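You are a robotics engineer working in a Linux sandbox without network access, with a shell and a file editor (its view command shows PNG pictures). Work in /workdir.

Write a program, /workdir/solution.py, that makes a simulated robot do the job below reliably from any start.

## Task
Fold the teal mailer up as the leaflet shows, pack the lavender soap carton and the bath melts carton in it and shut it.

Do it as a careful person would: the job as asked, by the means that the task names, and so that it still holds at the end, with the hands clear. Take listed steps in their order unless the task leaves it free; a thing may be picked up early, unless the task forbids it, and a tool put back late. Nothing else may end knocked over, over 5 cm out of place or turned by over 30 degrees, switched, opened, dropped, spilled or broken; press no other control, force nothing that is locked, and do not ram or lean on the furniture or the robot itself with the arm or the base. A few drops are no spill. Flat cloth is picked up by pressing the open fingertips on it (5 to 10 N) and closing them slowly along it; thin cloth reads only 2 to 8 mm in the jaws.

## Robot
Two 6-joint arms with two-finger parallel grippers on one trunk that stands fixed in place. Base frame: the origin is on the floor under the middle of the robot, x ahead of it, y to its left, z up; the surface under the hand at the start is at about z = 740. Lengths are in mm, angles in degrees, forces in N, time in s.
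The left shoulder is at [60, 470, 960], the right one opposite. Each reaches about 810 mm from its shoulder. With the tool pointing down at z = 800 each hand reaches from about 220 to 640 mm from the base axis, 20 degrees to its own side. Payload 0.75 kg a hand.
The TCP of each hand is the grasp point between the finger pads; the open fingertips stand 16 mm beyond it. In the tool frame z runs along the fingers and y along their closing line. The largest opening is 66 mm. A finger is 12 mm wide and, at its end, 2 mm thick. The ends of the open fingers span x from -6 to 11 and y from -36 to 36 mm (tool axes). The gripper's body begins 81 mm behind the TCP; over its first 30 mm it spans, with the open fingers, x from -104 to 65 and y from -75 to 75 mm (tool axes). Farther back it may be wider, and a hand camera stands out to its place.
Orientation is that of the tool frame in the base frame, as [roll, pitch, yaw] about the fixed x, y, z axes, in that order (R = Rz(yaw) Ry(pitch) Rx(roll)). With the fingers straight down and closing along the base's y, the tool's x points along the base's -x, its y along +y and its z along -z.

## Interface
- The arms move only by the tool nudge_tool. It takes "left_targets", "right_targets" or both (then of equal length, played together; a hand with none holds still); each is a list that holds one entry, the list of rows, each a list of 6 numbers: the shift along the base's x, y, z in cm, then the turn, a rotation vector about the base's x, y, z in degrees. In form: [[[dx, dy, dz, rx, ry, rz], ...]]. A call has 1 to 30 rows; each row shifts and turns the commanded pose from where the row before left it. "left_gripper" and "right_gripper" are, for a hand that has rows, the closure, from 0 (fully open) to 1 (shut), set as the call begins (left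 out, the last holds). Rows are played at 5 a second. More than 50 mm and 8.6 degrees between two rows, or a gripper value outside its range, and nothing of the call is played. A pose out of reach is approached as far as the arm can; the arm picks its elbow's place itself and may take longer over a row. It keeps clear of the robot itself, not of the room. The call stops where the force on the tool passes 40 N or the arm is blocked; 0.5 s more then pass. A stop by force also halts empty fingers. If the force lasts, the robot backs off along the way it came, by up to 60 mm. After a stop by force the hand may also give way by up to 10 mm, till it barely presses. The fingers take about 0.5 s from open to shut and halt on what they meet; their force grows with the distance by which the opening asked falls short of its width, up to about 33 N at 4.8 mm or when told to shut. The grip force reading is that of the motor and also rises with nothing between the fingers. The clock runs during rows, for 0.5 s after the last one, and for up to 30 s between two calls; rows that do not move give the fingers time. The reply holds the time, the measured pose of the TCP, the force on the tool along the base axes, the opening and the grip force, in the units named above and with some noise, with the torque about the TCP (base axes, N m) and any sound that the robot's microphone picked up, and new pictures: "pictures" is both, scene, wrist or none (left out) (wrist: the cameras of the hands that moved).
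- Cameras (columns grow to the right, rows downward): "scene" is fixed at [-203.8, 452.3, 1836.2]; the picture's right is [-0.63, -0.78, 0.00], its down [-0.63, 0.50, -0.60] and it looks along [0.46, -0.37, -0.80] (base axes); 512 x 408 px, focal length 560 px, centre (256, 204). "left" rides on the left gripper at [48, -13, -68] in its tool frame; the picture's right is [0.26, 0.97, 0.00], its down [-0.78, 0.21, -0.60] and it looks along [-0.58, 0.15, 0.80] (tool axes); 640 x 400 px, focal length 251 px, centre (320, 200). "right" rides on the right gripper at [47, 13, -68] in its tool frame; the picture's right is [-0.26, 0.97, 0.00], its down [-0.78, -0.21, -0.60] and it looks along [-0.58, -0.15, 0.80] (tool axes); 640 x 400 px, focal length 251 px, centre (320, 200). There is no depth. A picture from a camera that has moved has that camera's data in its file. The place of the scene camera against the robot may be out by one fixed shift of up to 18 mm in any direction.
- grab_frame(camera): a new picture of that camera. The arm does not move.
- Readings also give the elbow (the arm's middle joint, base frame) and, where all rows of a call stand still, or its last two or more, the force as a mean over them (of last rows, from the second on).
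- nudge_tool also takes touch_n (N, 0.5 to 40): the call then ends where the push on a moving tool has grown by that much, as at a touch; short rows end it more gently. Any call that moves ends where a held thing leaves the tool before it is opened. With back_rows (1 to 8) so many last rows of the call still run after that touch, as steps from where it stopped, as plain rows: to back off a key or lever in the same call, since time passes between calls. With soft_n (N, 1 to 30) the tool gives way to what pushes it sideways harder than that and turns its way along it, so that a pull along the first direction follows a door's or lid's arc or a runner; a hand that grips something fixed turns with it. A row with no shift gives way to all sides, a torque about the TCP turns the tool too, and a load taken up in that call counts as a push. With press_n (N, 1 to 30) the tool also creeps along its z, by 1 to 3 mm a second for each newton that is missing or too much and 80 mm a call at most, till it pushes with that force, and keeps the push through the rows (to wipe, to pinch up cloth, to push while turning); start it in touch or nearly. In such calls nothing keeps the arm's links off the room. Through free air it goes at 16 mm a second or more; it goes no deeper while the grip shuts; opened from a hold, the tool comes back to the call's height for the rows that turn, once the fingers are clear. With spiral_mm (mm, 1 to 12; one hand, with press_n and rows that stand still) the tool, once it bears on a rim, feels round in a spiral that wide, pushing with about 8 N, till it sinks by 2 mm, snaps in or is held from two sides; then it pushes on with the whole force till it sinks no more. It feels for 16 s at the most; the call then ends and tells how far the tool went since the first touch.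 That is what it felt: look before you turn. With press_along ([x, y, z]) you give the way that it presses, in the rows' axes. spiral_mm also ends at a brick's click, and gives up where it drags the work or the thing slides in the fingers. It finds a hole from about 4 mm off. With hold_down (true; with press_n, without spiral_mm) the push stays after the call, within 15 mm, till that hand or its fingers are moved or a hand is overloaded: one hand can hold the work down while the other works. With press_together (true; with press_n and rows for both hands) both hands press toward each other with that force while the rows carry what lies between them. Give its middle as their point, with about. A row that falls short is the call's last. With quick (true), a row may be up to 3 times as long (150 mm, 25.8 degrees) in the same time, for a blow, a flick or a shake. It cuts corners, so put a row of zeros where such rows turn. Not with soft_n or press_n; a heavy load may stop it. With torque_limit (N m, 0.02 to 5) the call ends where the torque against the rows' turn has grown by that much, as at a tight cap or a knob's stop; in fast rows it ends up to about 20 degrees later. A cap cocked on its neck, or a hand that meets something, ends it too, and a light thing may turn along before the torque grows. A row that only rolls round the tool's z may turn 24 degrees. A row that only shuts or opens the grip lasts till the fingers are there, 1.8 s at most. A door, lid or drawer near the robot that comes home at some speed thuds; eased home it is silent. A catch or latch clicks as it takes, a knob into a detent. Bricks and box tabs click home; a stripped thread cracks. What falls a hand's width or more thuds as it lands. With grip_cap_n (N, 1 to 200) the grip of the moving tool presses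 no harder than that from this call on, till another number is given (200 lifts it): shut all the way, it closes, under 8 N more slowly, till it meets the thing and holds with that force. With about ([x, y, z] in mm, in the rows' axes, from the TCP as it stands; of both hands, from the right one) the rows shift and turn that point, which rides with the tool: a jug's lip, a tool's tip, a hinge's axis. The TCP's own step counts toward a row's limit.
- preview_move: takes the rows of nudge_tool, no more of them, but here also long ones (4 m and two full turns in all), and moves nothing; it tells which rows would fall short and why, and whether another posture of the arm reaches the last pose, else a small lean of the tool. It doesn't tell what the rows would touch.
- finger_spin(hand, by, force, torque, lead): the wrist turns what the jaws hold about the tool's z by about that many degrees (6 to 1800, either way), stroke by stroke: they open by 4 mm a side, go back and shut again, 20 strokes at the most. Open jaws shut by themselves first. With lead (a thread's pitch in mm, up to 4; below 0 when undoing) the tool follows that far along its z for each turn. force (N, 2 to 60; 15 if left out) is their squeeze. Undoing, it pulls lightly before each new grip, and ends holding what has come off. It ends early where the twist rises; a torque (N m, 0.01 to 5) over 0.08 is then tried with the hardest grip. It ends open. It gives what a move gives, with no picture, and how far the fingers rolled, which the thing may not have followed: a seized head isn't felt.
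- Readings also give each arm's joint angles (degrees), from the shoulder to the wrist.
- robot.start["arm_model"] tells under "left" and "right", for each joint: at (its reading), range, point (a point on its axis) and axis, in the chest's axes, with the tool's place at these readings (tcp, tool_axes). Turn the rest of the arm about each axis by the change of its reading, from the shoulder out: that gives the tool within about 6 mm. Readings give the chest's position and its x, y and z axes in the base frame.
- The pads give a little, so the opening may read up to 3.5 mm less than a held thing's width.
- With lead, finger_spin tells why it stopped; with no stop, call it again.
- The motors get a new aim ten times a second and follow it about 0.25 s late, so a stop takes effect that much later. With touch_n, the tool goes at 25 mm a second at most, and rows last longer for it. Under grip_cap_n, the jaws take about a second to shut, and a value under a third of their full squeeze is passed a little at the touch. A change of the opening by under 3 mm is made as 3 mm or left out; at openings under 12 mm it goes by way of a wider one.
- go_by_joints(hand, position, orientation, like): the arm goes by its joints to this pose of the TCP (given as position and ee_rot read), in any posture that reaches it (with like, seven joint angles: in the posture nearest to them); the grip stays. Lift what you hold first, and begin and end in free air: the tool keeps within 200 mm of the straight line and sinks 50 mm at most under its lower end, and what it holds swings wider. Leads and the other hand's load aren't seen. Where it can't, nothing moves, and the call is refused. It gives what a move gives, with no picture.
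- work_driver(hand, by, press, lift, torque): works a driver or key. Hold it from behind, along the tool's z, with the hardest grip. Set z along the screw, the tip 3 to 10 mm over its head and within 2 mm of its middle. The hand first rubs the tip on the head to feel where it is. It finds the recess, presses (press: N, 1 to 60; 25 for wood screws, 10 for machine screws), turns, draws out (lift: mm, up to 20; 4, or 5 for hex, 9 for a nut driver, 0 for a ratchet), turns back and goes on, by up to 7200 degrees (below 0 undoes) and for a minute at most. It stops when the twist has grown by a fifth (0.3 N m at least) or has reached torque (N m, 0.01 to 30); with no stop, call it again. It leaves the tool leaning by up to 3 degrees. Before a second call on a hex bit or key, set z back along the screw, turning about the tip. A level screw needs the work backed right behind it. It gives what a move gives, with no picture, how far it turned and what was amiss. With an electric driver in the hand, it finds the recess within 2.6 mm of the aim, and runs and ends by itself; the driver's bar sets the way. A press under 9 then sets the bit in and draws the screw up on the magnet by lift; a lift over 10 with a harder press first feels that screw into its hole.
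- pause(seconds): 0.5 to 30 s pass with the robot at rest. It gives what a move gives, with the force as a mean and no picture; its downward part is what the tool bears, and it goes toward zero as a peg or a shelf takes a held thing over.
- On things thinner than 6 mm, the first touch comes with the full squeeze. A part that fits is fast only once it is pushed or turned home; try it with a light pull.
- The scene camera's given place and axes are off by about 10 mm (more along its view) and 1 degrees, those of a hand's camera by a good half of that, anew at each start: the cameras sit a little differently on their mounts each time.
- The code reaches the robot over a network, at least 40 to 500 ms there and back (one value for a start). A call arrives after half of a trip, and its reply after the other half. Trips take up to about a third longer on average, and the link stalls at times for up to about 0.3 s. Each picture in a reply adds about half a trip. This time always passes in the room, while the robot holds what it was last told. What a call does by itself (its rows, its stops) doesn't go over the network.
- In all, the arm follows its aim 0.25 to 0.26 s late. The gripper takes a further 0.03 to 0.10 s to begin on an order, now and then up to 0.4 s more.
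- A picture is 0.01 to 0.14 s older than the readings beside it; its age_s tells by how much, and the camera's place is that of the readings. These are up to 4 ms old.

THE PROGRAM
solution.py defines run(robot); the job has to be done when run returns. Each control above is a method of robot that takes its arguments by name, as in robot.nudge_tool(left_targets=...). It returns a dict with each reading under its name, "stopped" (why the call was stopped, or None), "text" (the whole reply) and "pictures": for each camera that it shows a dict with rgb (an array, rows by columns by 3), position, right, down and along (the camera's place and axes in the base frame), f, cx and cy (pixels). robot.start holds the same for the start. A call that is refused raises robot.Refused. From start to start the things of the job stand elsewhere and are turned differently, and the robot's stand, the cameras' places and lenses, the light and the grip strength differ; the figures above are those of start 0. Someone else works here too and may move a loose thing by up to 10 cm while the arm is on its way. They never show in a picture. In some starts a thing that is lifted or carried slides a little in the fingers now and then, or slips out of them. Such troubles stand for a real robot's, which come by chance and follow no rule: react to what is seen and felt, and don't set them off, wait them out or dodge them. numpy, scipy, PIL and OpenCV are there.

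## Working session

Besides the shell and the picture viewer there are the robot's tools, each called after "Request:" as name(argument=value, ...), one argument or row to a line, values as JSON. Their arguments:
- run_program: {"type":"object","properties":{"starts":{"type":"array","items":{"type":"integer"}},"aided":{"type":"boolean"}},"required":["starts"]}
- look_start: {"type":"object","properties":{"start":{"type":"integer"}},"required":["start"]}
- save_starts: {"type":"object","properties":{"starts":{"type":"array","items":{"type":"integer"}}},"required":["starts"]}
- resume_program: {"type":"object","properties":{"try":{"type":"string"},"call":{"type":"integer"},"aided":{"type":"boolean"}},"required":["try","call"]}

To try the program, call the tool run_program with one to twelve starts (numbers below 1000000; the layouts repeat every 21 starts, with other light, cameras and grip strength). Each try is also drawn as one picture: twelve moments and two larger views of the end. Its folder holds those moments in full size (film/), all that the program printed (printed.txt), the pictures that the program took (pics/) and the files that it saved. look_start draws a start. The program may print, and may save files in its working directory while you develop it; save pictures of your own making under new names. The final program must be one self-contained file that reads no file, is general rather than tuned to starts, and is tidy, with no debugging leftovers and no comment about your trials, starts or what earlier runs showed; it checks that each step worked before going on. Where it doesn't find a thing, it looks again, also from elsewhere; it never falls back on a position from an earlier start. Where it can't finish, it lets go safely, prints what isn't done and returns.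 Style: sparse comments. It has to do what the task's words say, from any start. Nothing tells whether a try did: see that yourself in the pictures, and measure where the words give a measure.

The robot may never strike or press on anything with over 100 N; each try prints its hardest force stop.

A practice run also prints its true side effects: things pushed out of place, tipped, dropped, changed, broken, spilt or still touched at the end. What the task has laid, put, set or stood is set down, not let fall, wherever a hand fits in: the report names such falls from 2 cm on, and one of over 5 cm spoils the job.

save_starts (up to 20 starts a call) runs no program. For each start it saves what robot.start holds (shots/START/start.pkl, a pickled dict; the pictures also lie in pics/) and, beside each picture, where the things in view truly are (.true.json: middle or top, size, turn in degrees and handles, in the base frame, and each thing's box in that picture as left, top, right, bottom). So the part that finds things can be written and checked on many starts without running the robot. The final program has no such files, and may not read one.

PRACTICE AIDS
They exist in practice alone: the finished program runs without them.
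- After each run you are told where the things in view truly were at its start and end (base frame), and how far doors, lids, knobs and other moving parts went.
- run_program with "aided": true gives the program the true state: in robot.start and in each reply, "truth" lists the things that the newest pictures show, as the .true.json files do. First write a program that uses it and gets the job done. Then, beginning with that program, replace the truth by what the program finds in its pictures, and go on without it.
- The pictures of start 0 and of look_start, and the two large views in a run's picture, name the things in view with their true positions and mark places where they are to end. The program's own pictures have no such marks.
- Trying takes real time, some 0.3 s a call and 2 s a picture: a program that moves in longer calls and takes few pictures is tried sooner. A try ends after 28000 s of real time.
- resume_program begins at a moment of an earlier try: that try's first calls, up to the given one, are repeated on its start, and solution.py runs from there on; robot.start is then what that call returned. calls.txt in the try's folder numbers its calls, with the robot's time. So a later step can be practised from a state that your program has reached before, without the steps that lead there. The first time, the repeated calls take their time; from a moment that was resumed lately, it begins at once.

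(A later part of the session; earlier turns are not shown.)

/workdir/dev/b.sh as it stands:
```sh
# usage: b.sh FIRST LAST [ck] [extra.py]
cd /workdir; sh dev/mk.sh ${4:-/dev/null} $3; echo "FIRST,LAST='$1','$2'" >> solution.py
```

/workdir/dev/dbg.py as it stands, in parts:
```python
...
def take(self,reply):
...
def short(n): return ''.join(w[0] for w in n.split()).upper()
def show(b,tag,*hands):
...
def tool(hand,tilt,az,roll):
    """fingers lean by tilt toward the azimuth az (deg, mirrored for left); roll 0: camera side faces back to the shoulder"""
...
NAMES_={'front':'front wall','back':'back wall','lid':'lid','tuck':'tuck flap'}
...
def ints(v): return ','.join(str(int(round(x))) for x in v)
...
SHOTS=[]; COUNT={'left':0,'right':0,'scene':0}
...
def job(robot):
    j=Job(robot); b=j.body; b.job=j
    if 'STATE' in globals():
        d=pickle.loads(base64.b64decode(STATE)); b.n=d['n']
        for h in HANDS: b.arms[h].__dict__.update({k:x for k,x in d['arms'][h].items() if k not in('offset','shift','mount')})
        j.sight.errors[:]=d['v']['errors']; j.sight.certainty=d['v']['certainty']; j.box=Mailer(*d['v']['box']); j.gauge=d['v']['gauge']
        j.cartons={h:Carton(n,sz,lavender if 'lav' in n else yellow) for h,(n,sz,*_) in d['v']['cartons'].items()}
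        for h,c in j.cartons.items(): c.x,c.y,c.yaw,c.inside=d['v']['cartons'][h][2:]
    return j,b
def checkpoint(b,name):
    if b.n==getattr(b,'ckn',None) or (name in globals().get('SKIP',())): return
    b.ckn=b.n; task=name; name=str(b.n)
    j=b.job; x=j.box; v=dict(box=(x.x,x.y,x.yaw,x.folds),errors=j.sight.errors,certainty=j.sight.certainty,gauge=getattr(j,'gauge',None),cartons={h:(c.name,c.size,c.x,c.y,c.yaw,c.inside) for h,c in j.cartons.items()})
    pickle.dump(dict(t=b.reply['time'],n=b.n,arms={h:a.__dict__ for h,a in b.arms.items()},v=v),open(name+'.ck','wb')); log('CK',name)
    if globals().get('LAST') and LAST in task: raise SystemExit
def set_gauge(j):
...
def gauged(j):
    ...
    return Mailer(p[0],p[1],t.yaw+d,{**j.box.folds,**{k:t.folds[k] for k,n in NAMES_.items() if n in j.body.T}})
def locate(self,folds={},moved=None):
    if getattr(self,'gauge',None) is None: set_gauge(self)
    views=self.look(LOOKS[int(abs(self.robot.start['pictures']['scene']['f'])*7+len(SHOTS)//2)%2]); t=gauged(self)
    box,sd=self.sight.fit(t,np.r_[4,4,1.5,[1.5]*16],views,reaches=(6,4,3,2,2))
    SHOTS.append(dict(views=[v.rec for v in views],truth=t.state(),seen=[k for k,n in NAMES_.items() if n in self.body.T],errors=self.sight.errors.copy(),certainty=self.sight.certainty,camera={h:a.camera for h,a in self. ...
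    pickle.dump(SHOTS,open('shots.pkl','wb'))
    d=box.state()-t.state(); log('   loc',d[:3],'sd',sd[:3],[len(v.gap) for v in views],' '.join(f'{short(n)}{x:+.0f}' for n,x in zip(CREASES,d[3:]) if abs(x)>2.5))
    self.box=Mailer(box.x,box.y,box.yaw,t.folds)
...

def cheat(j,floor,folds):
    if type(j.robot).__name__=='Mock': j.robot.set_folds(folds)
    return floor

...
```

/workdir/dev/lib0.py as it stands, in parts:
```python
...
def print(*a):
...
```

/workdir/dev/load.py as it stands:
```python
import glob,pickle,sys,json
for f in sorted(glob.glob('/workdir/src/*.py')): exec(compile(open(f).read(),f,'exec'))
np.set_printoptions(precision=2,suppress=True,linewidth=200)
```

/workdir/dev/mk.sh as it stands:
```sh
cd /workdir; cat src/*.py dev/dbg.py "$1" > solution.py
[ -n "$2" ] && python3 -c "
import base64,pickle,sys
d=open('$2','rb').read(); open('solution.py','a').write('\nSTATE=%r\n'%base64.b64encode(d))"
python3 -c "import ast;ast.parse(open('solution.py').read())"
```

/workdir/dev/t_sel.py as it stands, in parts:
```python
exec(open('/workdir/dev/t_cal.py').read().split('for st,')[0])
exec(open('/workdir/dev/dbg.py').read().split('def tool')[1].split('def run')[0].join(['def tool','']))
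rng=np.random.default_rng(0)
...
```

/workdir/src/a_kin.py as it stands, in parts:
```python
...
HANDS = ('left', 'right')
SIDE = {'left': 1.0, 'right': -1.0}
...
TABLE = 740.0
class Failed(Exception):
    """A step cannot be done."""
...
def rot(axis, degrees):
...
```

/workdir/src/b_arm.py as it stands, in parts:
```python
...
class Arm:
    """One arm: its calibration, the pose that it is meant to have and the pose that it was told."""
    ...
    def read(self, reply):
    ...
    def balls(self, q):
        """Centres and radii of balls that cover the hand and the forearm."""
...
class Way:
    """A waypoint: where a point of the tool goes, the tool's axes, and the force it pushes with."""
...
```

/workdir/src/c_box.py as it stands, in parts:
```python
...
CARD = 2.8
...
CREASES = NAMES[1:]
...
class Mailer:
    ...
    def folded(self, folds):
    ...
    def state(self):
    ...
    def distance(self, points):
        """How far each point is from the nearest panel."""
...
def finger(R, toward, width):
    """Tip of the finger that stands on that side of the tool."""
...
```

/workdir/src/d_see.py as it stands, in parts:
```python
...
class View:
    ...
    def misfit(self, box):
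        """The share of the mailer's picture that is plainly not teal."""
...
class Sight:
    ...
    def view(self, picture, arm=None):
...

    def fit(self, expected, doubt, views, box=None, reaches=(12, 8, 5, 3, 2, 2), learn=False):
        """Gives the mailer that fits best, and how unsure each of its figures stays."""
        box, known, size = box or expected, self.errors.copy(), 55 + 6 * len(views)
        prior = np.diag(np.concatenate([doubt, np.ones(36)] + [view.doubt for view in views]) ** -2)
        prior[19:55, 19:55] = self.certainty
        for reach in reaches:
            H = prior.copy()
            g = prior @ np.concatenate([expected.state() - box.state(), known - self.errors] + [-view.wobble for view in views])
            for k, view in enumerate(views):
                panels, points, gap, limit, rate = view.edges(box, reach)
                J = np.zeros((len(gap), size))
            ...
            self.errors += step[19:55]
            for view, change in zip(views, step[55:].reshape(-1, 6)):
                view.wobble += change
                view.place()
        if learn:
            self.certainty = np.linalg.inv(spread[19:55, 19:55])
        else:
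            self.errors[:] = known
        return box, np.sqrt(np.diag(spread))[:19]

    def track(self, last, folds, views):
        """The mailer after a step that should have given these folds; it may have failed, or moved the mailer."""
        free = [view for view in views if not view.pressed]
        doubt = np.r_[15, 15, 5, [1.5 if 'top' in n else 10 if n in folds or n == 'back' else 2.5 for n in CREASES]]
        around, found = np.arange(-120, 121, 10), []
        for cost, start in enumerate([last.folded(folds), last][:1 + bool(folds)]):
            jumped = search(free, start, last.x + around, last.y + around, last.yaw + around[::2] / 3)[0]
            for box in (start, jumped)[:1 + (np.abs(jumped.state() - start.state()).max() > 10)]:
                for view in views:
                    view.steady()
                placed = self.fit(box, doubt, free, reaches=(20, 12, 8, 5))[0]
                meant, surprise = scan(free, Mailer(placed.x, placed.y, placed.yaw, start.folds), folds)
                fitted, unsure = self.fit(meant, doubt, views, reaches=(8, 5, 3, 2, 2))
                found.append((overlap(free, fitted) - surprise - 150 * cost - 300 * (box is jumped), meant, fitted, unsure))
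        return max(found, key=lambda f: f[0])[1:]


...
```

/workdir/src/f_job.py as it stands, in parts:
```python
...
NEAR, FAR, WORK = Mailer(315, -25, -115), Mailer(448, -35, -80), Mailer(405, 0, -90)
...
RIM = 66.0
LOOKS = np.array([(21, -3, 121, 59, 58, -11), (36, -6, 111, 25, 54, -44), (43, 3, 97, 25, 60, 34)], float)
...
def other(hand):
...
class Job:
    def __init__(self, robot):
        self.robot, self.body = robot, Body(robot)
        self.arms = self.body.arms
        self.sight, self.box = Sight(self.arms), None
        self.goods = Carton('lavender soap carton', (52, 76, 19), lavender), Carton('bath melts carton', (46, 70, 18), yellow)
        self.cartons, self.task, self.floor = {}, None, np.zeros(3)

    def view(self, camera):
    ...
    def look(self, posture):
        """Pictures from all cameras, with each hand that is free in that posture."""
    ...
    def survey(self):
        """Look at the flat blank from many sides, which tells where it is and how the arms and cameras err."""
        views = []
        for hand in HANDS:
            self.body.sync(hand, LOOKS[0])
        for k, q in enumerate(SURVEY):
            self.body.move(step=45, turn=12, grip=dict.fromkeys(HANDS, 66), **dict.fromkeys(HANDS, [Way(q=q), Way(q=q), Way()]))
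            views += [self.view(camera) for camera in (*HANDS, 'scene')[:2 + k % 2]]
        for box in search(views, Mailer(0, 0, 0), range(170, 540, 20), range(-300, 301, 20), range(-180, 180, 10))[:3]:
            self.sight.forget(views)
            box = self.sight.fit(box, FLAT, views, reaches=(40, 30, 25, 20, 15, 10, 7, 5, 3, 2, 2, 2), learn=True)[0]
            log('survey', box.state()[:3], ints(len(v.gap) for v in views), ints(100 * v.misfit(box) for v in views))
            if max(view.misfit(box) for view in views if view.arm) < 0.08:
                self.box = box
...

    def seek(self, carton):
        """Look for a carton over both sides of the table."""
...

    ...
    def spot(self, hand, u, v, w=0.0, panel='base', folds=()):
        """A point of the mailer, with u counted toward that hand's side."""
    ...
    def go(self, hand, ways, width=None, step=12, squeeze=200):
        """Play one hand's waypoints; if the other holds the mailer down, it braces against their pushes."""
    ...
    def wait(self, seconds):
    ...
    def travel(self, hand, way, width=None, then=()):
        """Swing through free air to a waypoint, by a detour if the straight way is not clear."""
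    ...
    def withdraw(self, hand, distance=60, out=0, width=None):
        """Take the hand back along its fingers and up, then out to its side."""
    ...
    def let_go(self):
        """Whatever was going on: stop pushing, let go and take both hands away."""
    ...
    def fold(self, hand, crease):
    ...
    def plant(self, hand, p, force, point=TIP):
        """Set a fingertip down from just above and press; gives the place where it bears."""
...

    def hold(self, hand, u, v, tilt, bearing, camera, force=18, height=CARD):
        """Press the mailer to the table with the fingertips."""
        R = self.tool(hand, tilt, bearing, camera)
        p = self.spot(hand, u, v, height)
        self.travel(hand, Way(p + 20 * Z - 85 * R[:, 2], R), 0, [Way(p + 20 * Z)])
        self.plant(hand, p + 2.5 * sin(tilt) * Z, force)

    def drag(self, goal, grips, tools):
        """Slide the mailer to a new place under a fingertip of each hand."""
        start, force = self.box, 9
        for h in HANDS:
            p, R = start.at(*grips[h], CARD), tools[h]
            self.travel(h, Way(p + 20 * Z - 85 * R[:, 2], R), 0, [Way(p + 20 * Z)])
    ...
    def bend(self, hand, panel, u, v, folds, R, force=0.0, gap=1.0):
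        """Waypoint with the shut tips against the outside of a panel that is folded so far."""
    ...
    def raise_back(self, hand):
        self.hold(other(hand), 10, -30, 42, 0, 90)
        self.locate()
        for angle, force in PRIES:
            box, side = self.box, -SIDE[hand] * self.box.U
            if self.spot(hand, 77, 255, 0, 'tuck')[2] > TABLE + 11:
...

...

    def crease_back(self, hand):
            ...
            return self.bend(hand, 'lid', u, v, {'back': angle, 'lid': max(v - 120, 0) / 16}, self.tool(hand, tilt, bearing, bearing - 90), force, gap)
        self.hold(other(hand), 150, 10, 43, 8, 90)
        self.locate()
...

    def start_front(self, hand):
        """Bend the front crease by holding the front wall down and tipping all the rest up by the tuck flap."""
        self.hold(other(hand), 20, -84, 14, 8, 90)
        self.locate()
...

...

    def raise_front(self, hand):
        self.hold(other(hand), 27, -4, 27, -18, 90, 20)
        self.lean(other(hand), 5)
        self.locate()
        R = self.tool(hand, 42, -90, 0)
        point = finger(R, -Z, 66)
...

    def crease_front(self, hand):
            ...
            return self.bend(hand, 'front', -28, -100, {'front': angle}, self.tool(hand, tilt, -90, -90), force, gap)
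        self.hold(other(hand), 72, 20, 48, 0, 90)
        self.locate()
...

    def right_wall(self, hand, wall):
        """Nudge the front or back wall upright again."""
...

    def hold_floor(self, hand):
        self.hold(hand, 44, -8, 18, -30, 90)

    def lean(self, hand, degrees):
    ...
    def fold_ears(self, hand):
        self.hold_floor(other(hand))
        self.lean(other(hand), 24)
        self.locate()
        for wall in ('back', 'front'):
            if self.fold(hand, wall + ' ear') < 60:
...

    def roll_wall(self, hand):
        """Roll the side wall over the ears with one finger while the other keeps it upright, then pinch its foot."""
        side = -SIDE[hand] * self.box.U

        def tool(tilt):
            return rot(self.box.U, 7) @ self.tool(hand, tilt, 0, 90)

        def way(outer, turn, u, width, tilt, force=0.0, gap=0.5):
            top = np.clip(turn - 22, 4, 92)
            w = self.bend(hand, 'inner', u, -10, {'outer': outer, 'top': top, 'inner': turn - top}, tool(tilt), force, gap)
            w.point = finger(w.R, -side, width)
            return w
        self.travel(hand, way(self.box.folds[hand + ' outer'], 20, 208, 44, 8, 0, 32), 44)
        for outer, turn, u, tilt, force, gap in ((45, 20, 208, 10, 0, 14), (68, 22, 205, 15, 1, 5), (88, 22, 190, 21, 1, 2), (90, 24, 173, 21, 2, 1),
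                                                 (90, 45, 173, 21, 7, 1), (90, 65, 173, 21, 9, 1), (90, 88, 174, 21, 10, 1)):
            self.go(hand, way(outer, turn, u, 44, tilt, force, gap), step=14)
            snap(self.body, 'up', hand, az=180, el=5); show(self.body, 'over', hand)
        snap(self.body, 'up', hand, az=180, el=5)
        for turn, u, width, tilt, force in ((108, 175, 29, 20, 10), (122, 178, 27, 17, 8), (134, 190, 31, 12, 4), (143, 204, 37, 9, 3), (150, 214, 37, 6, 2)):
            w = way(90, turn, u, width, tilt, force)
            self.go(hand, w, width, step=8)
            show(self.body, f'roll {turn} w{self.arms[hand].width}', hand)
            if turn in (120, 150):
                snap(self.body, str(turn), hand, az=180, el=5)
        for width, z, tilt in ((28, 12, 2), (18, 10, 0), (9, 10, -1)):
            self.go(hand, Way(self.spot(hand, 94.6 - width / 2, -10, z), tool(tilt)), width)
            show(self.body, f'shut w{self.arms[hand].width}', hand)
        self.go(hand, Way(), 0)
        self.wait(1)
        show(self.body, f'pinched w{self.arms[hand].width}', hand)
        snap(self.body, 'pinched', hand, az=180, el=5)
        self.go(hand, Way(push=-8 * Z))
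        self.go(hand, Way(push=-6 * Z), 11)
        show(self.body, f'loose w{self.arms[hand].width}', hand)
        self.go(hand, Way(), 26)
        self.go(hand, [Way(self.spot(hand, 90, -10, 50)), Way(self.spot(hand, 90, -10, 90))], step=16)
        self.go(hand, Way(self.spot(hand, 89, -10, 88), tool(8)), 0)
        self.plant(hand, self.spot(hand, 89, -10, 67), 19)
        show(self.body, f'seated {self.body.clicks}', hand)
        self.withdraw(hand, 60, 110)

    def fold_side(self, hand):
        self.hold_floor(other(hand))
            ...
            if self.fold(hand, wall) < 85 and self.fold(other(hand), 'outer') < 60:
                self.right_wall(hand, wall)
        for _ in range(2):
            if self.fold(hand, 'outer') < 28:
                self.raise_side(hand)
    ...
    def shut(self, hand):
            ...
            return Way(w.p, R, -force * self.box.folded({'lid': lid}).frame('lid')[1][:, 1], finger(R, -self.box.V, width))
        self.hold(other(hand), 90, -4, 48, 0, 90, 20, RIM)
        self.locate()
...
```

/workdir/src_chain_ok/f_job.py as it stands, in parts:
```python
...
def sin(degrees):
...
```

```bash
cd /workdir && for s in 3 11; do echo "-- $s"; awk '/let go/{c++} c==1' runs/075_start$s/log.txt | head -32 | cut -c1-170; done; echo; grep -n "pried\|edge felt" runs/075_start11/log.txt | cut -c1-170 | head -12
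```

```text
-- 3
#510 1105s let go r:e2,-3,0 F1,0,2 | 411,6 -87.0  RFE=86 RIW=29 
   loc [ 0.2 -0.  -0.5] sd [2.  2.2 0.3] [2, 194, 176] 
#516 1116s over r:e1,-1,-2 F-2,-1,-2 | 411,6 -87.0  RBE=82 ROW=42 
#517 1118s over r:e2,0,1 F-3,-3,0 | 411,6 -87.0  BW=83 RBE=84 RIW=30 ROW=63 
#518 1119s over r:e3,0,1 F-3,-4,3 | 411,6 -87.0  RBE=88 RFE=89 RIW=39 ROW=80 RWT=5 
#519 1120s over r:e2,3,3 F1,0,4 | 411,6 -87.0  RIW=46 ROW=85 RWT=8 
#520 1121s over r:e1,2,-1 F-2,-5,5 | 411,6 -87.0  RBE=90 RIW=48 ROW=90 RWT=12 
#521 1122s over r:e1,1,-2 F-1,-4,7 | 411,6 -87.0  RIW=58 RWT=26 
#522 1124s over r:e1,-1,-4 F0,-2,6 | 411,6 -87.0  RWT=57 
#523 1125s roll 108 w30.0 r:e1,-5,-5 F-3,-1,6 | 411,6 -87.0  RIW=60 ROW=87 RWT=78 
#524 1126s roll 122 w27.5 r:e2,-6,-4 F-3,-1,6 | 411,6 -87.0  RWT=85 
#525 1127s roll 134 w31.8 r:e5,-6,-1 F-3,-1,2 | 411,6 -87.0  RIW=58 RWT=88 
#526 1128s roll 143 w37.0 r:e6,-6,0 F-3,-2,2 | 411,6 -87.0  RWT=92 
#527 1130s roll 150 w37.0 r:e6,-4,1 F-2,-3,2 | 411,6 -87.0  RIW=60 ROW=89 RWT=94 
#528 1131s shut w28.0 r:e5,-1,3 F-2,-3,3 | 411,6 -87.0  BW=85 RIW=66 
#529 1132s shut w21.0 r:e5,2,5 F-4,-4,5 | 411,6 -87.0  RIW=84 RWT=82 
   ! 530 stopped in row 1 (right hand): the held thing left the tool; the commanded pose is now the measured one
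#531 1136s shut w8.2 r:e6,0,4 F3,2,6 | 411,6 -87.0  RIW=101 RWT=79 
#533 1139s pinched w8.2 r:e6,0,4 F1,0,5 | 411,6 -87.0   
   ! 535 heard: click, click
#535 1142s loose w11.2 r:e0,-2,-6 F2,2,4 | 411,4 -87.0  BW=88 
#544 1154s seated 2 r:e0,0,-1 F1,2,17 | 411,8 -88.0  RIW=99 
   loc [0.6 0.3 0.4] sd [2.  2.2 0.3] [144, 194, 251] B+3
#552 1172s == roll the right side wall  | 411,8 -88.0  FW=90 LBE=82 LFE=84 RBE=90 RFE=90 RIW=99 RLW=4 ROW=90 RWT=80 
CK 552
   loc [ 0.4 -0.1 -0.1] sd [2.  2.2 0.3] [145, 16, 225] 
   edge felt -17.5
#577 1220s pried 44 slip 6.1 floor 0.0 l:e6,-18,10 F-2,3,1 | 409,5 -87.0   
   loc [ 0.9 -0.3 -0.2] sd [2.  2.2 0.3] [135, 16, 210] 
   edge felt -16.1
#597 1263s pried 44 slip 8.9 floor -0.1 l:e2,-20,8 F-2,3,1 | 409,5 -87.0   
   loc [ 0.6  0.2 -0.3] sd [2.  2.2 0.3] [146, 16, 211] 
-- 11
#503 1048s let go r:e-1,0,0 F1,0,1 | 410,4 -87.0  RFE=85 RIW=28 
   loc [0.2 0.2 0.3] sd [2.  2.3 0.3] [20, 152, 185] 
#509 1059s over r:e-3,1,-1 F0,0,-2 | 410,4 -87.0  RBE=83 ROW=43 
#510 1061s over r:e-2,3,0 F-2,-3,0 | 409,4 -87.0  FW=88 RBE=85 RFE=87 RIW=31 ROW=64 
#511 1062s over r:e0,1,2 F-2,-3,3 | 409,4 -87.0  BW=85 RBE=88 RFE=88 RIW=42 ROW=78 RWT=7 
#512 1063s over r:e-1,4,4 F1,0,4 | 409,4 -87.0  RIW=63 ROW=75 RWT=12 
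#513 1064s over r:e-2,7,2 F-1,-3,3 | 409,4 -87.0  RIW=70 ROW=80 
#514 1066s over r:e-2,2,-3 F0,-1,4 | 409,4 -87.0  RIW=89 
#515 1067s over r:e-3,-4,-6 F-2,-2,5 | 409,4 -87.0  RIW=108 ROW=78 
#516 1068s roll 108 w29.6 r:e-3,-2,0 F-5,-2,11 | 409,4 -87.0  RBE=96 ROW=81 
#517 1069s roll 122 w28.1 r:e-4,1,2 F-6,-2,12 | 409,4 -87.0  BW=87 RBE=104 RIW=112 ROW=86 RWT=9 
#518 1071s roll 134 w31.2 r:e0,-3,-3 F-2,-1,2 | 409,5 -87.0  RBE=89 RIW=133 ROW=89 
#519 1072s roll 143 w37.2 r:e2,-4,0 F-2,-1,2 | 409,5 -87.0  RIW=138 
#520 1073s roll 150 w37.2 r:e2,-2,2 F-2,-2,3 | 409,5 -87.0  RFE=90 RIW=141 ROW=90 
   ! 521 stopped in row 1 (right hand): the held thing left the tool; the commanded pose is now the measured one
#522 1076s shut w27.7 r:e3,1,5 F-3,-5,9 | 409,5 -87.0  RIW=136 RWT=21 
#523 1077s shut w19.0 r:e3,2,5 F-2,-3,8 | 409,5 -87.0  RIW=129 RWT=38 
#524 1078s shut w8.7 r:e3,1,4 F1,1,2 | 409,5 -87.0  RIW=125 RWT=54 
#526 1086s pinched w8.4 r:e3,1,3 F2,2,3 | 409,5 -87.0  RIW=120 RWT=60 
#528 1089s loose w11.0 r:e-4,0,-5 F2,3,1 | 409,5 -87.0   
#535 1099s seated 0 r:e0,0,0 F-2,-1,18 | 409,5 -87.0  RBE=85 RFE=85 RIW=86 ROW=50 RWT=34 
   loc [0.5 0.4 0.4] sd [2.  2.2 0.3] [158, 211, 235] 
#544 1118s == roll the right side wall  | 409,4 -87.0  LBE=82 LFE=82 RFE=85 RIW=80 RLW=8 ROW=50 RWT=34 
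   loc [0.4 0.4 0.4] sd [2.  2.2 0.3] [19, 182, 225] 
#556 1140s over r:e1,0,1 F-1,-1,1 | 409,4 -87.0   
#557 1142s over r:e-1,2,1 F-2,-2,2 | 409,4 -87.0   
#558 1143s over r:e-1,2,0 F-2,-2,0 | 409,4 -87.0   
#559 1144s over r:e-4,3,-1 F0,0,2 | 409,4 -87.0   
#560 1145s over r:e-4,3,-1 F-2,-5,4 | 409,4 -87.0  RIW=83 ROW=52 RWT=37 
#561 1146s over r:e-4,-1,1 F-7,-10,14 | 409,4 -87.0  RIW=68 RWT=51 
#562 1147s over r:e-2,-5,3 F-8,-12,21 | 409,5 -86.0  RIW=32 ROW=46 RWT=86 
#563 1149s roll 108 w29.6 r:e5,-15,3 F-10,-14,22 | 411,9 -85.0  RBE=87 RFE=87 RIW=12 RWT=103 

22:   edge felt -0.7
23:#125 225s pried 33 slip 0.7 floor 0.8 r:e-2,-1,-1 F6,-3,0 | 322,-37 -114.0  BW=24 L=14 RLW=6 
112:   edge felt 0.9
113:#428 894s pried 44 slip 0.5 floor 1.0 r:e2,0,-1 F-3,-9,5 | 410,0 -87.0  BW=90 RIW=35 RLW=8 RWT=12 
115:   edge felt -2.1
116:#441 923s pried 44 slip 1.7 floor 0.7 r:e3,3,0 F-1,-9,6 | 411,0 -87.0  RIW=44 RWT=9 
118:   edge felt -2.2
119:#456 958s pried 46 slip 1.5 floor 0.7 r:e2,4,2 F0,-5,2 | 411,0 -87.0  RIW=47 RWT=11 
121:   edge felt -2.5
122:#469 992s pried 46 slip 2.4 floor 0.9 r:e0,6,2 F-2,-8,7 | 411,0 -87.0  RIW=52 RWT=7 
```

```bash
cd /workdir && ls -d runs/07[0-3]*; grep -n " over \| roll \|shut w\|pinched\|seated\|loose" runs/072_start15/log.txt | cut -c1-170 | head -40
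```

```text
runs/070_start15
runs/071_start15
runs/072_start15
runs/073_start0
runs/073_start1
runs/073_start2
runs/073_start3
runs/073_start4
runs/073_start5
```

```bash
cd /workdir && grep -l "seated 2" runs/*/log.txt; f=$(grep -l "seated 2" runs/0[56]*/log.txt | tail -1); grep -n "over \| roll \|shut w\|pinched\|seated\|loose\|let go\| up " $f | cut -c1-170 | head -60
```

```text
runs/059_start15/log.txt
runs/075_start3/log.txt
7:#347 663s up l:e0,2,-1 F-2,1,2 | 408,-1 -87.0   
8:#348 664s up l:e1,3,-3 F2,1,-3 | 408,-1 -87.0  LIW=18 LOW=7 
9:#349 665s up l:e1,4,-5 F2,1,-4 | 408,-1 -87.0  LIW=20 LOW=21 
10:#350 666s up l:e2,3,-4 F0,2,-2 | 408,-1 -87.0  LBE=83 LFE=83 LIW=24 LOW=41 
11:#351 667s up l:e4,4,-4 F-2,2,-2 | 408,-1 -87.0  LBE=86 LFE=86 LIW=21 LOW=62 
12:#352 668s up l:e4,3,-3 F-2,3,2 | 408,-1 -87.0  LBE=89 LFE=89 LOW=86 
13:#354 673s let go l:e0,1,-2 F-1,0,1 | 408,-1 -87.0  LBE=84 LFE=83 LIW=17 LOW=43 
16:#358 681s over l:e2,5,-3 F-1,1,0 | 408,-1 -87.0  LOW=45 LWT=2 
17:#360 682s over l:e1,3,-2 F-2,3,0 | 408,-1 -87.0  LBE=87 LFE=87 LIW=19 LOW=68 
18:#362 684s over l:e4,4,-1 F-2,2,2 | 408,-1 -87.0  LBE=89 LFE=89 LIW=21 LOW=86 LWT=4 
19:#364 685s over l:e2,2,-1 F1,0,2 | 408,-1 -87.0  LOW=90 
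20:#366 686s over l:e1,4,-3 F-4,7,6 | 408,-1 -87.0  LIW=28 LWT=18 
21:#368 687s over l:e1,3,-4 F-3,6,8 | 408,-1 -87.0  LWT=47 
22:#370 688s over l:e1,5,-7 F-2,2,7 | 408,-1 -87.0  LIW=25 LWT=94 
23:#372 690s roll 108 w29.7 l:e2,7,-5 F-3,1,10 | 408,-1 -87.0  LIW=34 LWT=99 
24:#373 691s roll 122 w27.4 l:e4,6,-4 F-3,0,8 | 408,-1 -87.0  LIW=41 
25:#374 692s roll 134 w31.5 l:e5,6,-1 F-3,1,4 | 408,-1 -87.0  LIW=44 
26:#375 693s roll 143 w36.8 l:e6,6,-2 F-3,2,3 | 408,-1 -87.0  LIW=52 
27:#376 694s roll 150 w36.8 l:e6,6,-1 F-2,2,2 | 408,-1 -87.0  LIW=56 
28:#378 695s shut w28.1 l:e5,1,2 F-2,2,3 | 408,-1 -87.0  LIW=62 
29:#379 696s shut w21.4 l:e5,-1,3 F-2,3,4 | 408,-1 -87.0  LIW=82 LWT=84 
30:#380 697s shut w13.3 l:e5,-2,4 F-1,1,10 | 408,-1 -87.0  LIW=106 LWT=69 
31:#382 699s pinched w8.3 l:e5,0,3 F2,-2,4 | 408,-1 -87.0  LIW=108 LWT=72 
32:#385 702s loose w11.7 l:e0,2,-6 F2,-4,1 | 407,0 -87.0  LIW=100 LWT=80 
34:#394 713s seated 2 l:e0,0,0 F2,1,17 | 407,0 -87.0  LIW=96 LWT=83 
```

```bash
cd /workdir && python3 - <<'E'
s=open('src/d_see.py').read()
s=s.replace('''        free = [view for view in views if not view.pressed]
        doubt = np.r_[15, 15, 5, [1.5 if 'top' in n else 10 if n in folds or n == 'back' else 2.5 for n in CREASES]]
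        around, found = np.arange(-120, 121, 10), []
''','''        free, last = [view for view in views if not view.pressed], last.folded(self.meant)
        around, found = np.arange(-120, 121, 10), []

        def doubt(box):
            return np.r_[15, 15, 5, [0.3 if 'top' in n or (n.endswith(('outer', 'inner')) and not box.folds[n]) else
                                     10 if n in folds or n == 'back' else 2.5 for n in CREASES]]
''')
s=s.replace("self.fit(box, doubt, free, reaches=(20","self.fit(box, doubt(box), free, reaches=(20")
s=s.replace("fitted, unsure = self.fit(meant, doubt, views, reaches=(8, 5, 3, 2, 2))","fitted = self.fit(meant, doubt(meant), views, reaches=(8, 5, 3, 2, 2))")
s=s.replace("meant, fitted, unsure))\n        return max(found, key=lambda f: f[0])[1:]","""meant, fitted))
        _, meant, fitted = max(found, key=lambda f: f[0])
        return fitted, {n: a if abs(a - meant.folds[n]) > 5 else meant.folds[n] for n, a in fitted.folds.items()}""")
s=s.replace("placed = self.fit(box, doubt(box), free, reaches=(20, 12, 8, 5))[0]","placed = self.fit(box, doubt(box), free, reaches=(20, 12, 8, 5))")
s=s.replace("        return box, np.sqrt(np.diag(spread))[:19]\n","        return box\n")
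s=s.replace('''"""Gives the mailer that fits best, and how unsure each of its figures stays."""''','''"""The mailer whose edges fit the pictures best."""''')
s=s.replace("def fit(self, expected, doubt, views, box=None, reaches=(12, 8, 5, 3, 2, 2), learn=False):","def fit(self, expected, doubt, views, reaches, learn=False):")
s=s.replace("box, known, size = box or expected,","box, known, size = expected,")
s=s.replace("""        free, last = [view for view in views if not view.pressed], last.folded(self.meant)
""","""        free = [view for view in views if not view.pressed]
""")
open('src/d_see.py','w').write(s)

s=open('src/f_job.py').read()
s=s.replace("2, 2, 2), learn=True)[0]","2, 2, 2), learn=True)")
s=s.replace("""        self.cartons, self.task, self.floor = {}, None, np.zeros(3)
""","""        self.cartons, self.folds, self.task, self.floor = {}, {}, None, np.zeros(3)
""")
s=s.replace('''    def seek(self, carton):''','''    def locate(self, folds={}):
        """Find the mailer again after a step that should have given these folds."""
        for posture in LOOKS:
            views = self.look(posture)
            box, settled = self.sight.track(self.box.folded(self.folds), folds, views)
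            record(self, box, folds, views)
            if all(view.misfit(box) < 0.07 for view in views if not view.pressed) and sum(len(view.gap) for view in views) > 80:
                self.box, self.folds = box, settled
                return
        raise Failed('the mailer does not look as it should')

    def confirm(self):
        """Before touching the mailer: is it still where it was?"""
        if self.view('scene').misfit(self.box) > 0.12:
            raise Failed('the mailer has moved')

    def seek(self, carton):''')
s=s.replace('''        self.plant(hand, p + 2.5 * sin(tilt) * Z, force)
''','''        self.plant(hand, p + 2.5 * sin(tilt) * Z, force)
        if lean:
            self.lean(hand, lean)
        self.locate()
        if np.linalg.norm(self.spot(hand, u, v, height) - p) > 15:
            raise Failed('the mailer has moved')
''')
s=s.replace("def hold(self, hand, u, v, tilt, bearing, camera, force=18, height=CARD):","def hold(self, hand, u, v, tilt, bearing, camera, force=18, height=CARD, lean=0):")
s=s.replace('''        self.travel(hand, Way(p + 20 * Z - 85 * R[:, 2], R), 0, [Way(p + 20 * Z)])
        self.plant(hand, p + 2.5''','''        self.travel(hand, Way(p + 20 * Z - 85 * R[:, 2], R), 0)
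        self.confirm()
        self.go(hand, Way(p + 20 * Z), step=40)
        self.plant(hand, p + 2.5''')
s=s.replace('''"""Press the mailer to the table with the fingertips."""''','''"""Press the mailer to the table with the fingertips, and see where it then lies."""''')
for a in ("self.hold(other(hand), 10, -30, 42, 0, 90)","self.hold(other(hand), 150, 10, 43, 8, 90)","self.hold(other(hand), 20, -84, 14, 8, 90)","self.hold(other(hand), 72, 20, 48, 0, 90)","self.hold(other(hand), 90, -4, 48, 0, 90, 20, RIM)"):
    assert a+"\n        self.locate()\n" in s, a
    s=s.replace(a+"\n        self.locate()\n",a+"\n")
s=s.replace("""        self.hold(other(hand), 27, -4, 27, -18, 90, 20)
        self.lean(other(hand), 5)
        self.locate()
""","""        self.hold(other(hand), 27, -4, 27, -18, 90, 20, lean=5)
""")
s=s.replace("""    def hold_floor(self, hand):
        self.hold(hand, 44, -8, 18, -30, 90)
""","""    def hold_floor(self, hand, lean=0):
        self.hold(hand, 44, -8, 18, -30, 90, lean=lean)
""")
s=s.replace("""        self.hold_floor(other(hand))
        self.lean(other(hand), 24)
        self.locate()
""","""        self.hold_floor(other(hand), 24)
""")
s=s.replace("""        self.hold_floor(other(hand))
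        self.locate()
""","""        self.hold_floor(other(hand))
""")
s=s.replace("""                self.right_wall(hand, wall)
""","""                self.right_wall(hand, wall)
                self.folds[wall] = 90
""")
open('src/f_job.py','w').write(s)

s=open('dev/dbg.py').read()
a=s.index("def locate(self,folds={},moved=None):"); b=s.index("def cheat(")
s=s[:a]+'''def record(self,box,folds,views):
    aided='teal mailer' in self.body.T
    if aided and getattr(self,'gauge',None) is None: set_gauge(self)
    t=gauged(self) if aided else box
    seen=[k for k,n in NAMES_.items() if n in self.body.T]
    SHOTS.append(dict(views=[v.rec for v in views],truth=t.state(),seen=seen,errors=self.sight.errors.copy(),certainty=self.sight.certainty,camera={h:a.camera for h,a in self.arms.items()},last=self.box.folded(self.folds).state(),fit=box.state(),tag=self.task,n=self.body.n,folds=folds))
    pickle.dump(SHOTS,open('shots.pkl','wb'))
    d=box.state()-t.state()
    log('   loc',len(SHOTS)-1,d[:3] if aided else ints(box.state()[:3]),ints(len(v.gap) for v in views),'mis',ints(100*v.misfit(box) for v in views if not v.pressed),' '.join(f'{short(n)}={box.folds[n]:.0f}'+(f'({t.folds[n]:.0f})' if n in seen else '') for n in CREASES if n in folds or abs(box.folds[n]-self.folds.get(n,0))>5 or (n in seen and abs(box.folds[n]-t.folds[n])>9)))

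'''+s[b:]
s=s.replace("j.gauge=d['v']['gauge']","j.gauge=d['v']['gauge']; j.folds=dict(d['v'].get('folds') or j.box.folds)")
s=s.replace("v=dict(box=(x.x,x.y,x.yaw,x.folds),errors=","v=dict(folds=j.folds,box=(x.x,x.y,x.yaw,x.folds),errors=")
s=s.replace("""c.x,c.y,c.yaw,c.inside=d['v']['cartons'][h][2:]
""","""c.x,c.y,c.yaw,c.inside=d['v']['cartons'][h][2:]
        if 'AT' in globals():
            b.n=AT; b.take(robot.start); b.n=AT; j.folds.update(FOLDS); j.box=j.box.folded(FOLDS)
            for a in b.arms.values(): a.adrift,a.aim,a.push=True,a.q,np.zeros(3)
            j.let_go(); j.locate()
""")
open('dev/dbg.py','w').write(s)
E
cat > dev/t_ik.py <<'E'
exec(open('/workdir/dev/load.py').read())
def log(*a): pass
j=Job.__new__(Job); j.arms={h:Arm(h) for h in HANDS}; j.box=WORK
for a in j.arms.values(): a.width=44
def q(hand,w):
    try: return j.arms[hand].posture(w).round()
    except Failed: return None
E
python3 - <<'E'
exec(open('/workdir/dev/t_ik.py').read())
hand='right'; side=-SIDE[hand]*j.box.U
for lean in (7,14,20):
  for outer,tilt in ((43,48),(55,42),(68,34),(80,27),(90,21)):
    R=rot(j.box.U,lean)@j.tool(hand,tilt,0,90)
    w=j.bend(hand,'inner',173,-10,{'outer':outer,'top':4,'inner':16},R,0,1); w.point=finger(R,-side,44)
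    qq=q(hand,w); j.box=WORK.folded({'front':90,'back':90,'right outer':outer,'right inner':20,'right front ear':85,'right back ear':85})
    c,r=j.arms[hand].balls(qq); print(lean,outer,tilt,qq,(j.box.distance(c)-r).round(),(c[:,2]-r-TABLE).min().round()); j.box=WORK
E
```

```text
7 43 48 [ 25.  31. 121.  92.  40. 120.] [ -5. -11. -14.  26.  29.  36.  42.  48.  54.  82.  51.  55.  67.  72.  31. 127. 197. 282.] 20.0
7 55 42 [ 29.  27. 119.  81.  33. 135.] [ -4.  -7.  -8.  31.  31.  36.  43.  52.  60.  88.  58.  60.  71.  77.  36. 132. 207. 295.] 35.0
7 68 34 [ 34.  25. 115.  60.  28. 161.] [ -1.  -3.  -2.  34.  31.  37.  45.  56.  66.  95.  58.  64.  74.  81.  41. 128. 215. 305.] 45.0
7 80 27 [  39.   25.  109.   37.   29. -173.] [ -6.  -5.  -1.  35.  34.  31.  40.  53.  64.  85.  34.  65.  76.  72.  42. 114. 213. 312.] 57.0
7 90 21 [  42.   26.  104.   20.   33. -154.] [  1.   4.   8.  43.  38.  38.  46.  54.  55.  75.  22.  72.  81.  66.  44. 108. 206. 304.] 62.0
14 43 48 [ 26.  30. 124. 103.  38. 106.] [ -7. -12. -13.  26.  29.  34.  40.  47.  54.  82.  52.  56.  68.  72.  31. 127. 198. 284.] 23.0
14 55 42 [ 30.  26. 122.  95.  29. 118.] [ -4.  -7.  -7.  31.  32.  35.  42.  52.  61.  89.  59.  60.  71.  78.  37. 131. 208. 298.] 38.0
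14 68 34 [ 36.  23. 119.  71.  21. 147.] [ -3.  -4.  -3.  34.  32.  35.  43.  54.  65.  94.  62.  65.  78.  80.  40. 133. 219. 312.] 50.0Traceback (most recent call last):
  File "<stdin>", line 8, in <module>
  File "/workdir/src/b_arm.py", line 53, in balls
    p, R, joints, _, _ = chain(self.hand, q + self.offset)
                                          ~~^~~~~~~~~~~~~
TypeError: unsupported operand type(s) for +: 'NoneType' and 'float'
```

```bash
cd /workdir && python3 - <<'E'
s=open('src/f_job.py').read()
a=s.index("    def roll_wall(self, hand):"); b=s.index("    def fold_side(self, hand):")
s=s[:a]+'''    def roll_wall(self, hand):
        """Roll the side wall over the ears with one finger while the other keeps it upright, then pinch its foot."""
        side = -SIDE[hand] * self.box.U
        rest, bent = self.fold(hand, 'outer'), self.fold(hand, 'top') + self.fold(hand, 'inner')

        def tool(tilt):
            return rot(self.box.U, 7) @ self.tool(hand, tilt, 0, 90)

        def way(outer, turn, u, width, tilt, force=0.0, gap=0.5):
            top = np.clip(turn - min(max(bent, 22), 40), 4, 92)
            w = self.bend(hand, 'inner', u, -10, {'outer': outer, 'top': top, 'inner': turn - top}, tool(tilt), force, gap)
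            w.point = finger(w.R, -side, width)
            return w

        def behind(outer, width, tilt, force=0.0, gap=0.5):
            w = self.bend(hand, 'outer', 140, -10, {'outer': outer}, tool(tilt), force, gap)
            w.point = finger(w.R, side, width)
            return w
        if bent < 65:
            start = way(rest, bent, 173, 44, 18)
            start.p += 6 * Z + side * (max((self.spot(hand, 225, 0, 0, 'inner') - start.p) @ side, 0) + 26)
            self.travel(hand, Way(start.p + 30 * Z + 10 * side, start.R, point=start.point), 44, [start])
            ways = [way(max(rest, 72), bent, 173, 44, 20, 1, 2), way(90, bent, 173, 44, 21, 2, 1), way(90, bent + 22, 173, 44, 21, 7, 1),
                    way(90, 72, 173, 44, 21, 9, 1), way(90, 88, 174, 44, 21, 10, 1)]
            steps = (108, 175, 29, 20, 10), (122, 178, 27, 17, 8)
        else:
            start = behind(rest, 50, 20, 0, 8)
            self.travel(hand, Way(start.p + 60 * Z + 10 * side, start.R, point=start.point), 50)
            ways = [start] + [behind(a, 50, 20, 2) for a in np.linspace(rest, 90, 4)[1:]]
            steps = (max(bent, 122), 190, 35, 17, 4),
        for w in ways:
            self.go(hand, w, step=12)
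            show(self.body, 'over', hand)
        for turn, u, width, tilt, force in steps + ((134, 190, 31, 12, 4), (143, 204, 37, 9, 3), (150, 214, 37, 6, 2)):
            self.go(hand, way(90, turn, u, width, tilt, force), width, step=8)
            show(self.body, f'roll {turn} w{self.arms[hand].width}', hand)
        for width, z, tilt in ((28, 14, 2), (18, 16, 0)):
            self.go(hand, Way(self.spot(hand, 94.6 - width / 2, -10, z), tool(tilt)), width)
            show(self.body, f'shut w{self.arms[hand].width}', hand)
        clicks = self.body.clicks
        for squeeze in (8, 12, 16):
            self.go(hand, Way(self.spot(hand, 89.5, -10, 22), tool(-1)), 16)
            self.go(hand, Way(), 0, squeeze=squeeze)
            self.wait(0.7)
            show(self.body, f'pinched w{self.arms[hand].width}', hand)
            for z in (16, 8):
                self.go(hand, Way(self.spot(hand, 89.5, -10, z), push=-1.3 * squeeze * Z), squeeze=squeeze, step=4)
                show(self.body, f'drawn w{self.arms[hand].width}', hand)
            self.go(hand, Way(push=-4 * Z))
            self.go(hand, Way(push=-4 * Z), 12)
            show(self.body, f'loose w{self.arms[hand].width}', hand)
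            if self.body.clicks > clicks + 1:
                break
        self.go(hand, Way(), 26)
        self.go(hand, [Way(self.spot(hand, 90, -10, 50)), Way(self.spot(hand, 90, -10, 90))], step=16)
        self.go(hand, Way(self.spot(hand, 89, -10, 88), tool(8)), 0)
        self.plant(hand, self.spot(hand, 89, -10, 67), 19)
        show(self.body, f'seated {self.body.clicks}', hand)
        self.withdraw(hand, 60, 110)

'''+s[b:]
open('src/f_job.py','w').write(s)
E
cat > tmp/x.py <<'E'
AT=504; FOLDS={'right outer':43,'right inner':28,'front':90,'back':88}
E
ls runs/075_start11/*.ck; sed -n 500,507p runs/075_start11/calls.txt | cut -c1-150; sh dev/b.sh 'roll the right' '' runs/075_start11/404.ck tmp/x.py
```

```text
runs/075_start11/106.ck
runs/075_start11/146.ck
runs/075_start11/196.ck
runs/075_start11/223.ck
runs/075_start11/267.ck
runs/075_start11/298.ck
runs/075_start11/326.ck
runs/075_start11/348.ck
runs/075_start11/37.ck
runs/075_start11/376.ck
runs/075_start11/404.ck
runs/075_start11/59.ck
runs/075_start11/81.ck
500 1041.5 s nudge_tool
501 1042.9 s nudge_tool
502 1044.6 s pause
503 1047.6 s nudge_tool
504 1049.8 s nudge_tool
505 1050.0 s grab_frame
506 1050.5 s grab_frame
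507 1050.9 s grab_frame
```

Request:
resume_program(
  try="075_start11",
  call=504,
  aided=true,
)

```text
start 11: the program ran to its end; ended at 1050 s after 0 calls; force stops 0; side effects: gift box is still touched; picture: runs/076_start11/film.png
truly, at the start (base frame, mm): teal mailer middle [346.0, -169.0, 741.0], turned -109.0 degrees; lavender soap carton middle [397.0, 188.0, 749.0], turned -5.0 degrees; teal mailer inside top [350.0, -170.0, 743.0], turned -109.0 degrees; bath melts carton middle [397.0, -433.0, 749.0], turned 5.0 degrees; teal mailer left front ear middle [301.0, -32.0, 741.0], turned to -0.0 degrees (shut 90.0, open 0.0); teal mailer left outer wall middle [386.0, -51.0, 741.0], turned to -0.0 degrees (shut 90.0, open 0.0); teal mailer left wall top middle [398.0, -18.0, 741.0], turned to 0.0 degrees (shut 90.0, open 0.0); teal mailer left inner wall middle [409.0, 15.0, 741.0], turned to 0.0 degrees (shut 90.0, open 0.0); teal mailer front wall middle [263.0, -140.0, 741.0], turned to 0.0 degrees (shut 90.0, open 0.0); teal mailer left back ear middle [465.0, -88.0, 741.0], turned to 0.0 degrees (shut 90.0, open 0.0); teal mailer back wall middle [429.0, -198.0, 741.0], turned to -0.0 degrees (shut 90.0, open 0.0); teal mailer right front ear middle [226.0, -249.0, 741.0], turned to -0.0 degrees (shut 90.0, open 0.0); teal mailer right inner wall middle [282.0, -352.0, 741.0], turned to 0.0 degrees (shut 90.0, open 0.0); teal mailer right wall top middle [294.0, -320.0, 741.0], turned to 0.0 degrees (shut 90.0, open 0.0); teal mailer right back ear middle [390.0, -306.0, 741.0], turned to 0.0 degrees (shut 90.0, open 0.0); teal mailer right outer wall middle [305.0, -287.0, 741.0], turned to -0.0 degrees (shut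 90.0, open 0.0)
truly, at the end (base frame, mm): teal mailer middle [410.0, 4.0, 741.0], turned -87.0 degrees; lavender soap carton middle [355.0, 407.0, 749.0], turned -49.0 degrees; teal mailer inside top [414.0, 4.0, 743.0], turned -87.0 degrees; bath melts carton middle [355.0, -471.0, 749.0], turned -130.0 degrees; teal mailer left front ear middle [372.0, 95.0, 772.0], turned to 82.0 degrees (shut 90.0, open 0.0); teal mailer left back ear middle [438.0, 99.0, 773.0], turned to 82.4 degrees (shut 90.0, open 0.0); teal mailer front wall middle [352.0, 0.0, 773.0], turned to 88.6 degrees (shut 90.0, open 0.0); teal mailer left outer wall middle [402.0, 129.0, 742.0], turned to 0.0 degrees (shut 90.0, open 0.0); teal mailer back wall middle [468.0, 7.0, 773.0], turned to 86.0 degrees (shut 90.0, open 0.0); teal mailer left wall top middle [400.0, 163.0, 742.0], turned to -0.1 degrees (shut 90.0, open 0.0); teal mailer lid middle [473.0, 7.0, 859.0], turned to 1.1 degrees (shut 90.0, open 0.0); teal mailer left lid wing middle [467.0, 112.0, 860.0], turned to 0.0 degrees (shut 90.0, open 0.0); teal mailer right front ear middle [383.0, -90.0, 772.0], turned to 84.7 degrees (shut 90.0, open 0.0); teal mailer left inner wall middle [398.0, 198.0, 742.0], turned to 0.1 degrees (shut 90.0, open 0.0); teal mailer right back ear middle [449.0, -87.0, 773.0], turned to 82.7 degrees (shut 90.0, open 0.0); teal mailer right outer wall middle [416.0, -113.0, 763.0], turned to 41.8 degrees (shut 90.0, open 0.0)
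truly, parts that move: teal mailer left front ear turns from 90 (shut) to 0 (open) degrees: -0 at the start, -53.1 to 140 on the way, 82 at the end; teal mailer left outer wall turns from 90 (shut) to 0 (open) degrees: -0 at the start, -0 to 2.8 on the way, 0 at the end; teal mailer left wall top turns from 90 (shut) to 0 (open) degrees: 0 at the start, -0.1 to 0.4 on the way, -0.1 at the end; teal mailer left inner wall turns from 90 (shut) to 0 (open) degrees: 0 at the start, 0 to 0.1 on the way, 0.1 at the end; teal mailer front wall turns from 90 (shut) to 0 (open) degrees: 0 at the start, 0 to 153.4 on the way, 88.6 at the end; teal mailer left back ear turns from 90 (shut) to 0 (open) degrees: 0 at the start, -36.8 to 141.1 on the way, 82.4 at the end; teal mailer back wall turns from 90 (shut) to 0 (open) degrees: -0 at the start, -0 to 150.5 on the way, 86 at the end; teal mailer right front ear turns from 90 (shut) to 0 (open) degrees: -0 at the start, -53.1 to 144 on the way, 84.7 at the end
```

```bash
cd /workdir; cat runs/076_start11/log.txt | tail
```

```text
EXC KeyError('left') main:1655 job:1606 __init__:739 __init__:206
```

```bash
cd /workdir && python3 - <<'E'
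s=open('dev/dbg.py').read()
s=s.replace("""    j=Job(robot); b=j.body; b.job=j
""","""    if 'STATE' in globals():
        for h in HANDS: robot.start.setdefault('pictures',{}).setdefault(h,dict(position=[0,0,0],right=X,down=Y,along=Z))
    j=Job(robot); b=j.body; b.job=j
""")
open('dev/dbg.py','w').write(s)
E
sh dev/b.sh 'roll the right' '' runs/075_start11/404.ck tmp/x.py
```

```text
(no output)
```

Request:
resume_program(
  try="075_start11",
  call=504,
  aided=true,
)

```text
start 11: the program ran to its end; ended at 1993 s after 518 calls; force stops 0; side effects: none; picture: runs/077_start11/film.png
truly, at the start (base frame, mm): teal mailer middle [346.0, -169.0, 741.0], turned -109.0 degrees; lavender soap carton middle [397.0, 188.0, 749.0], turned -5.0 degrees; teal mailer inside top [350.0, -170.0, 743.0], turned -109.0 degrees; bath melts carton middle [397.0, -433.0, 749.0], turned 5.0 degrees; teal mailer left front ear middle [301.0, -32.0, 741.0], turned to -0.0 degrees (shut 90.0, open 0.0); teal mailer left outer wall middle [386.0, -51.0, 741.0], turned to -0.0 degrees (shut 90.0, open 0.0); teal mailer left wall top middle [398.0, -18.0, 741.0], turned to 0.0 degrees (shut 90.0, open 0.0); teal mailer left inner wall middle [409.0, 15.0, 741.0], turned to 0.0 degrees (shut 90.0, open 0.0); teal mailer front wall middle [263.0, -140.0, 741.0], turned to 0.0 degrees (shut 90.0, open 0.0); teal mailer left back ear middle [465.0, -88.0, 741.0], turned to 0.0 degrees (shut 90.0, open 0.0); teal mailer back wall middle [429.0, -198.0, 741.0], turned to -0.0 degrees (shut 90.0, open 0.0); teal mailer right front ear middle [226.0, -249.0, 741.0], turned to -0.0 degrees (shut 90.0, open 0.0); teal mailer right inner wall middle [282.0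, -352.0, 741.0], turned to 0.0 degrees (shut 90.0, open 0.0); teal mailer right wall top middle [294.0, -320.0, 741.0], turned to 0.0 degrees (shut 90.0, open 0.0); teal mailer right back ear middle [390.0, -306.0, 741.0], turned to 0.0 degrees (shut 90.0, open 0.0); teal mailer right outer wall middle [305.0, -287.0, 741.0], turned to -0.0 degrees (shut 90.0, open 0.0)
truly, at the end (base frame, mm): teal mailer middle [411.0, 0.0, 741.0], turned -91.0 degrees; lavender soap carton middle [414.0, 31.0, 752.0], turned -91.0 degrees; teal mailer inside top [415.0, 0.0, 743.0], turned -91.0 degrees; bath melts carton middle [394.0, -560.0, 749.0], turned -157.0 degrees; teal mailer right lid wing middle [464.0, -105.0, 860.0], turned to 7.6 degrees (shut 90.0, open 0.0); teal mailer left lid wing middle [470.0, 105.0, 860.0], turned to 0.0 degrees (shut 90.0, open 0.0); teal mailer tuck flap middle [469.0, 0.0, 942.0], turned to 0.7 degrees (shut 90.0, open 0.0); teal mailer left wall top middle [412.0, 90.0, 805.0], turned to 80.2 degrees (shut 90.0, open 0.0); teal mailer right wall top middle [410.0, -90.0, 805.0], turned to 87.6 degrees (shut 90.0, open 0.0); teal mailer left outer wall middle [412.0, 94.0, 773.0], turned to 89.6 degrees (shut 90.0, open 0.0); teal mailer left inner wall middle [412.0, 87.0, 775.0], turned to 99.0 degrees (shut 90.0, open 0.0); teal mailer right front ear middle [378.0, -90.0, 772.0], turned to 89.5 degrees (shut 90.0, open 0.0); teal mailer right outer wall middle [410.0, -93.0, 773.0], turned to 89.6 degrees (shut 90.0, open 0.0); teal mailer right inner wall middle [410.0, -86.0, 774.0], turned to 91.8 degrees (shut 90.0, open 0.0); teal mailer lid middle [469.0, 0.0, 859.0], turned to 0.4 degrees (shut 90.0, open 0.0); teal mailer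 right back ear middle [442.0, -90.0, 772.0], turned to 89.5 degrees (shut 90.0, open 0.0)
truly, parts that move: teal mailer left front ear turns from 90 (shut) to 0 (open) degrees: -0 at the start, -0 to 90 on the way, 89.5 at the end; teal mailer left outer wall turns from 90 (shut) to 0 (open) degrees: -0 at the start, -0 to 90.4 on the way, 89.6 at the end; teal mailer left wall top turns from 90 (shut) to 0 (open) degrees: 0 at the start, -0.5 to 98.3 on the way, 80.2 at the end; teal mailer left inner wall turns from 90 (shut) to 0 (open) degrees: 0 at the start, -0.4 to 109.5 on the way, 99 at the end; teal mailer front wall turns from 90 (shut) to 0 (open) degrees: 0 at the start, 0 to 89.2 on the way, 89.2 at the end; teal mailer left back ear turns from 90 (shut) to 0 (open) degrees: 0 at the start, 0 to 90 on the way, 89.5 at the end; teal mailer back wall turns from 90 (shut) to 0 (open) degrees: -0 at the start, -0 to 89.2 on the way, 89.2 at the end; teal mailer right front ear turns from 90 (shut) to 0 (open) degrees: -0 at the start, -0 to 90.1 on the way, 89.5 at the end
```

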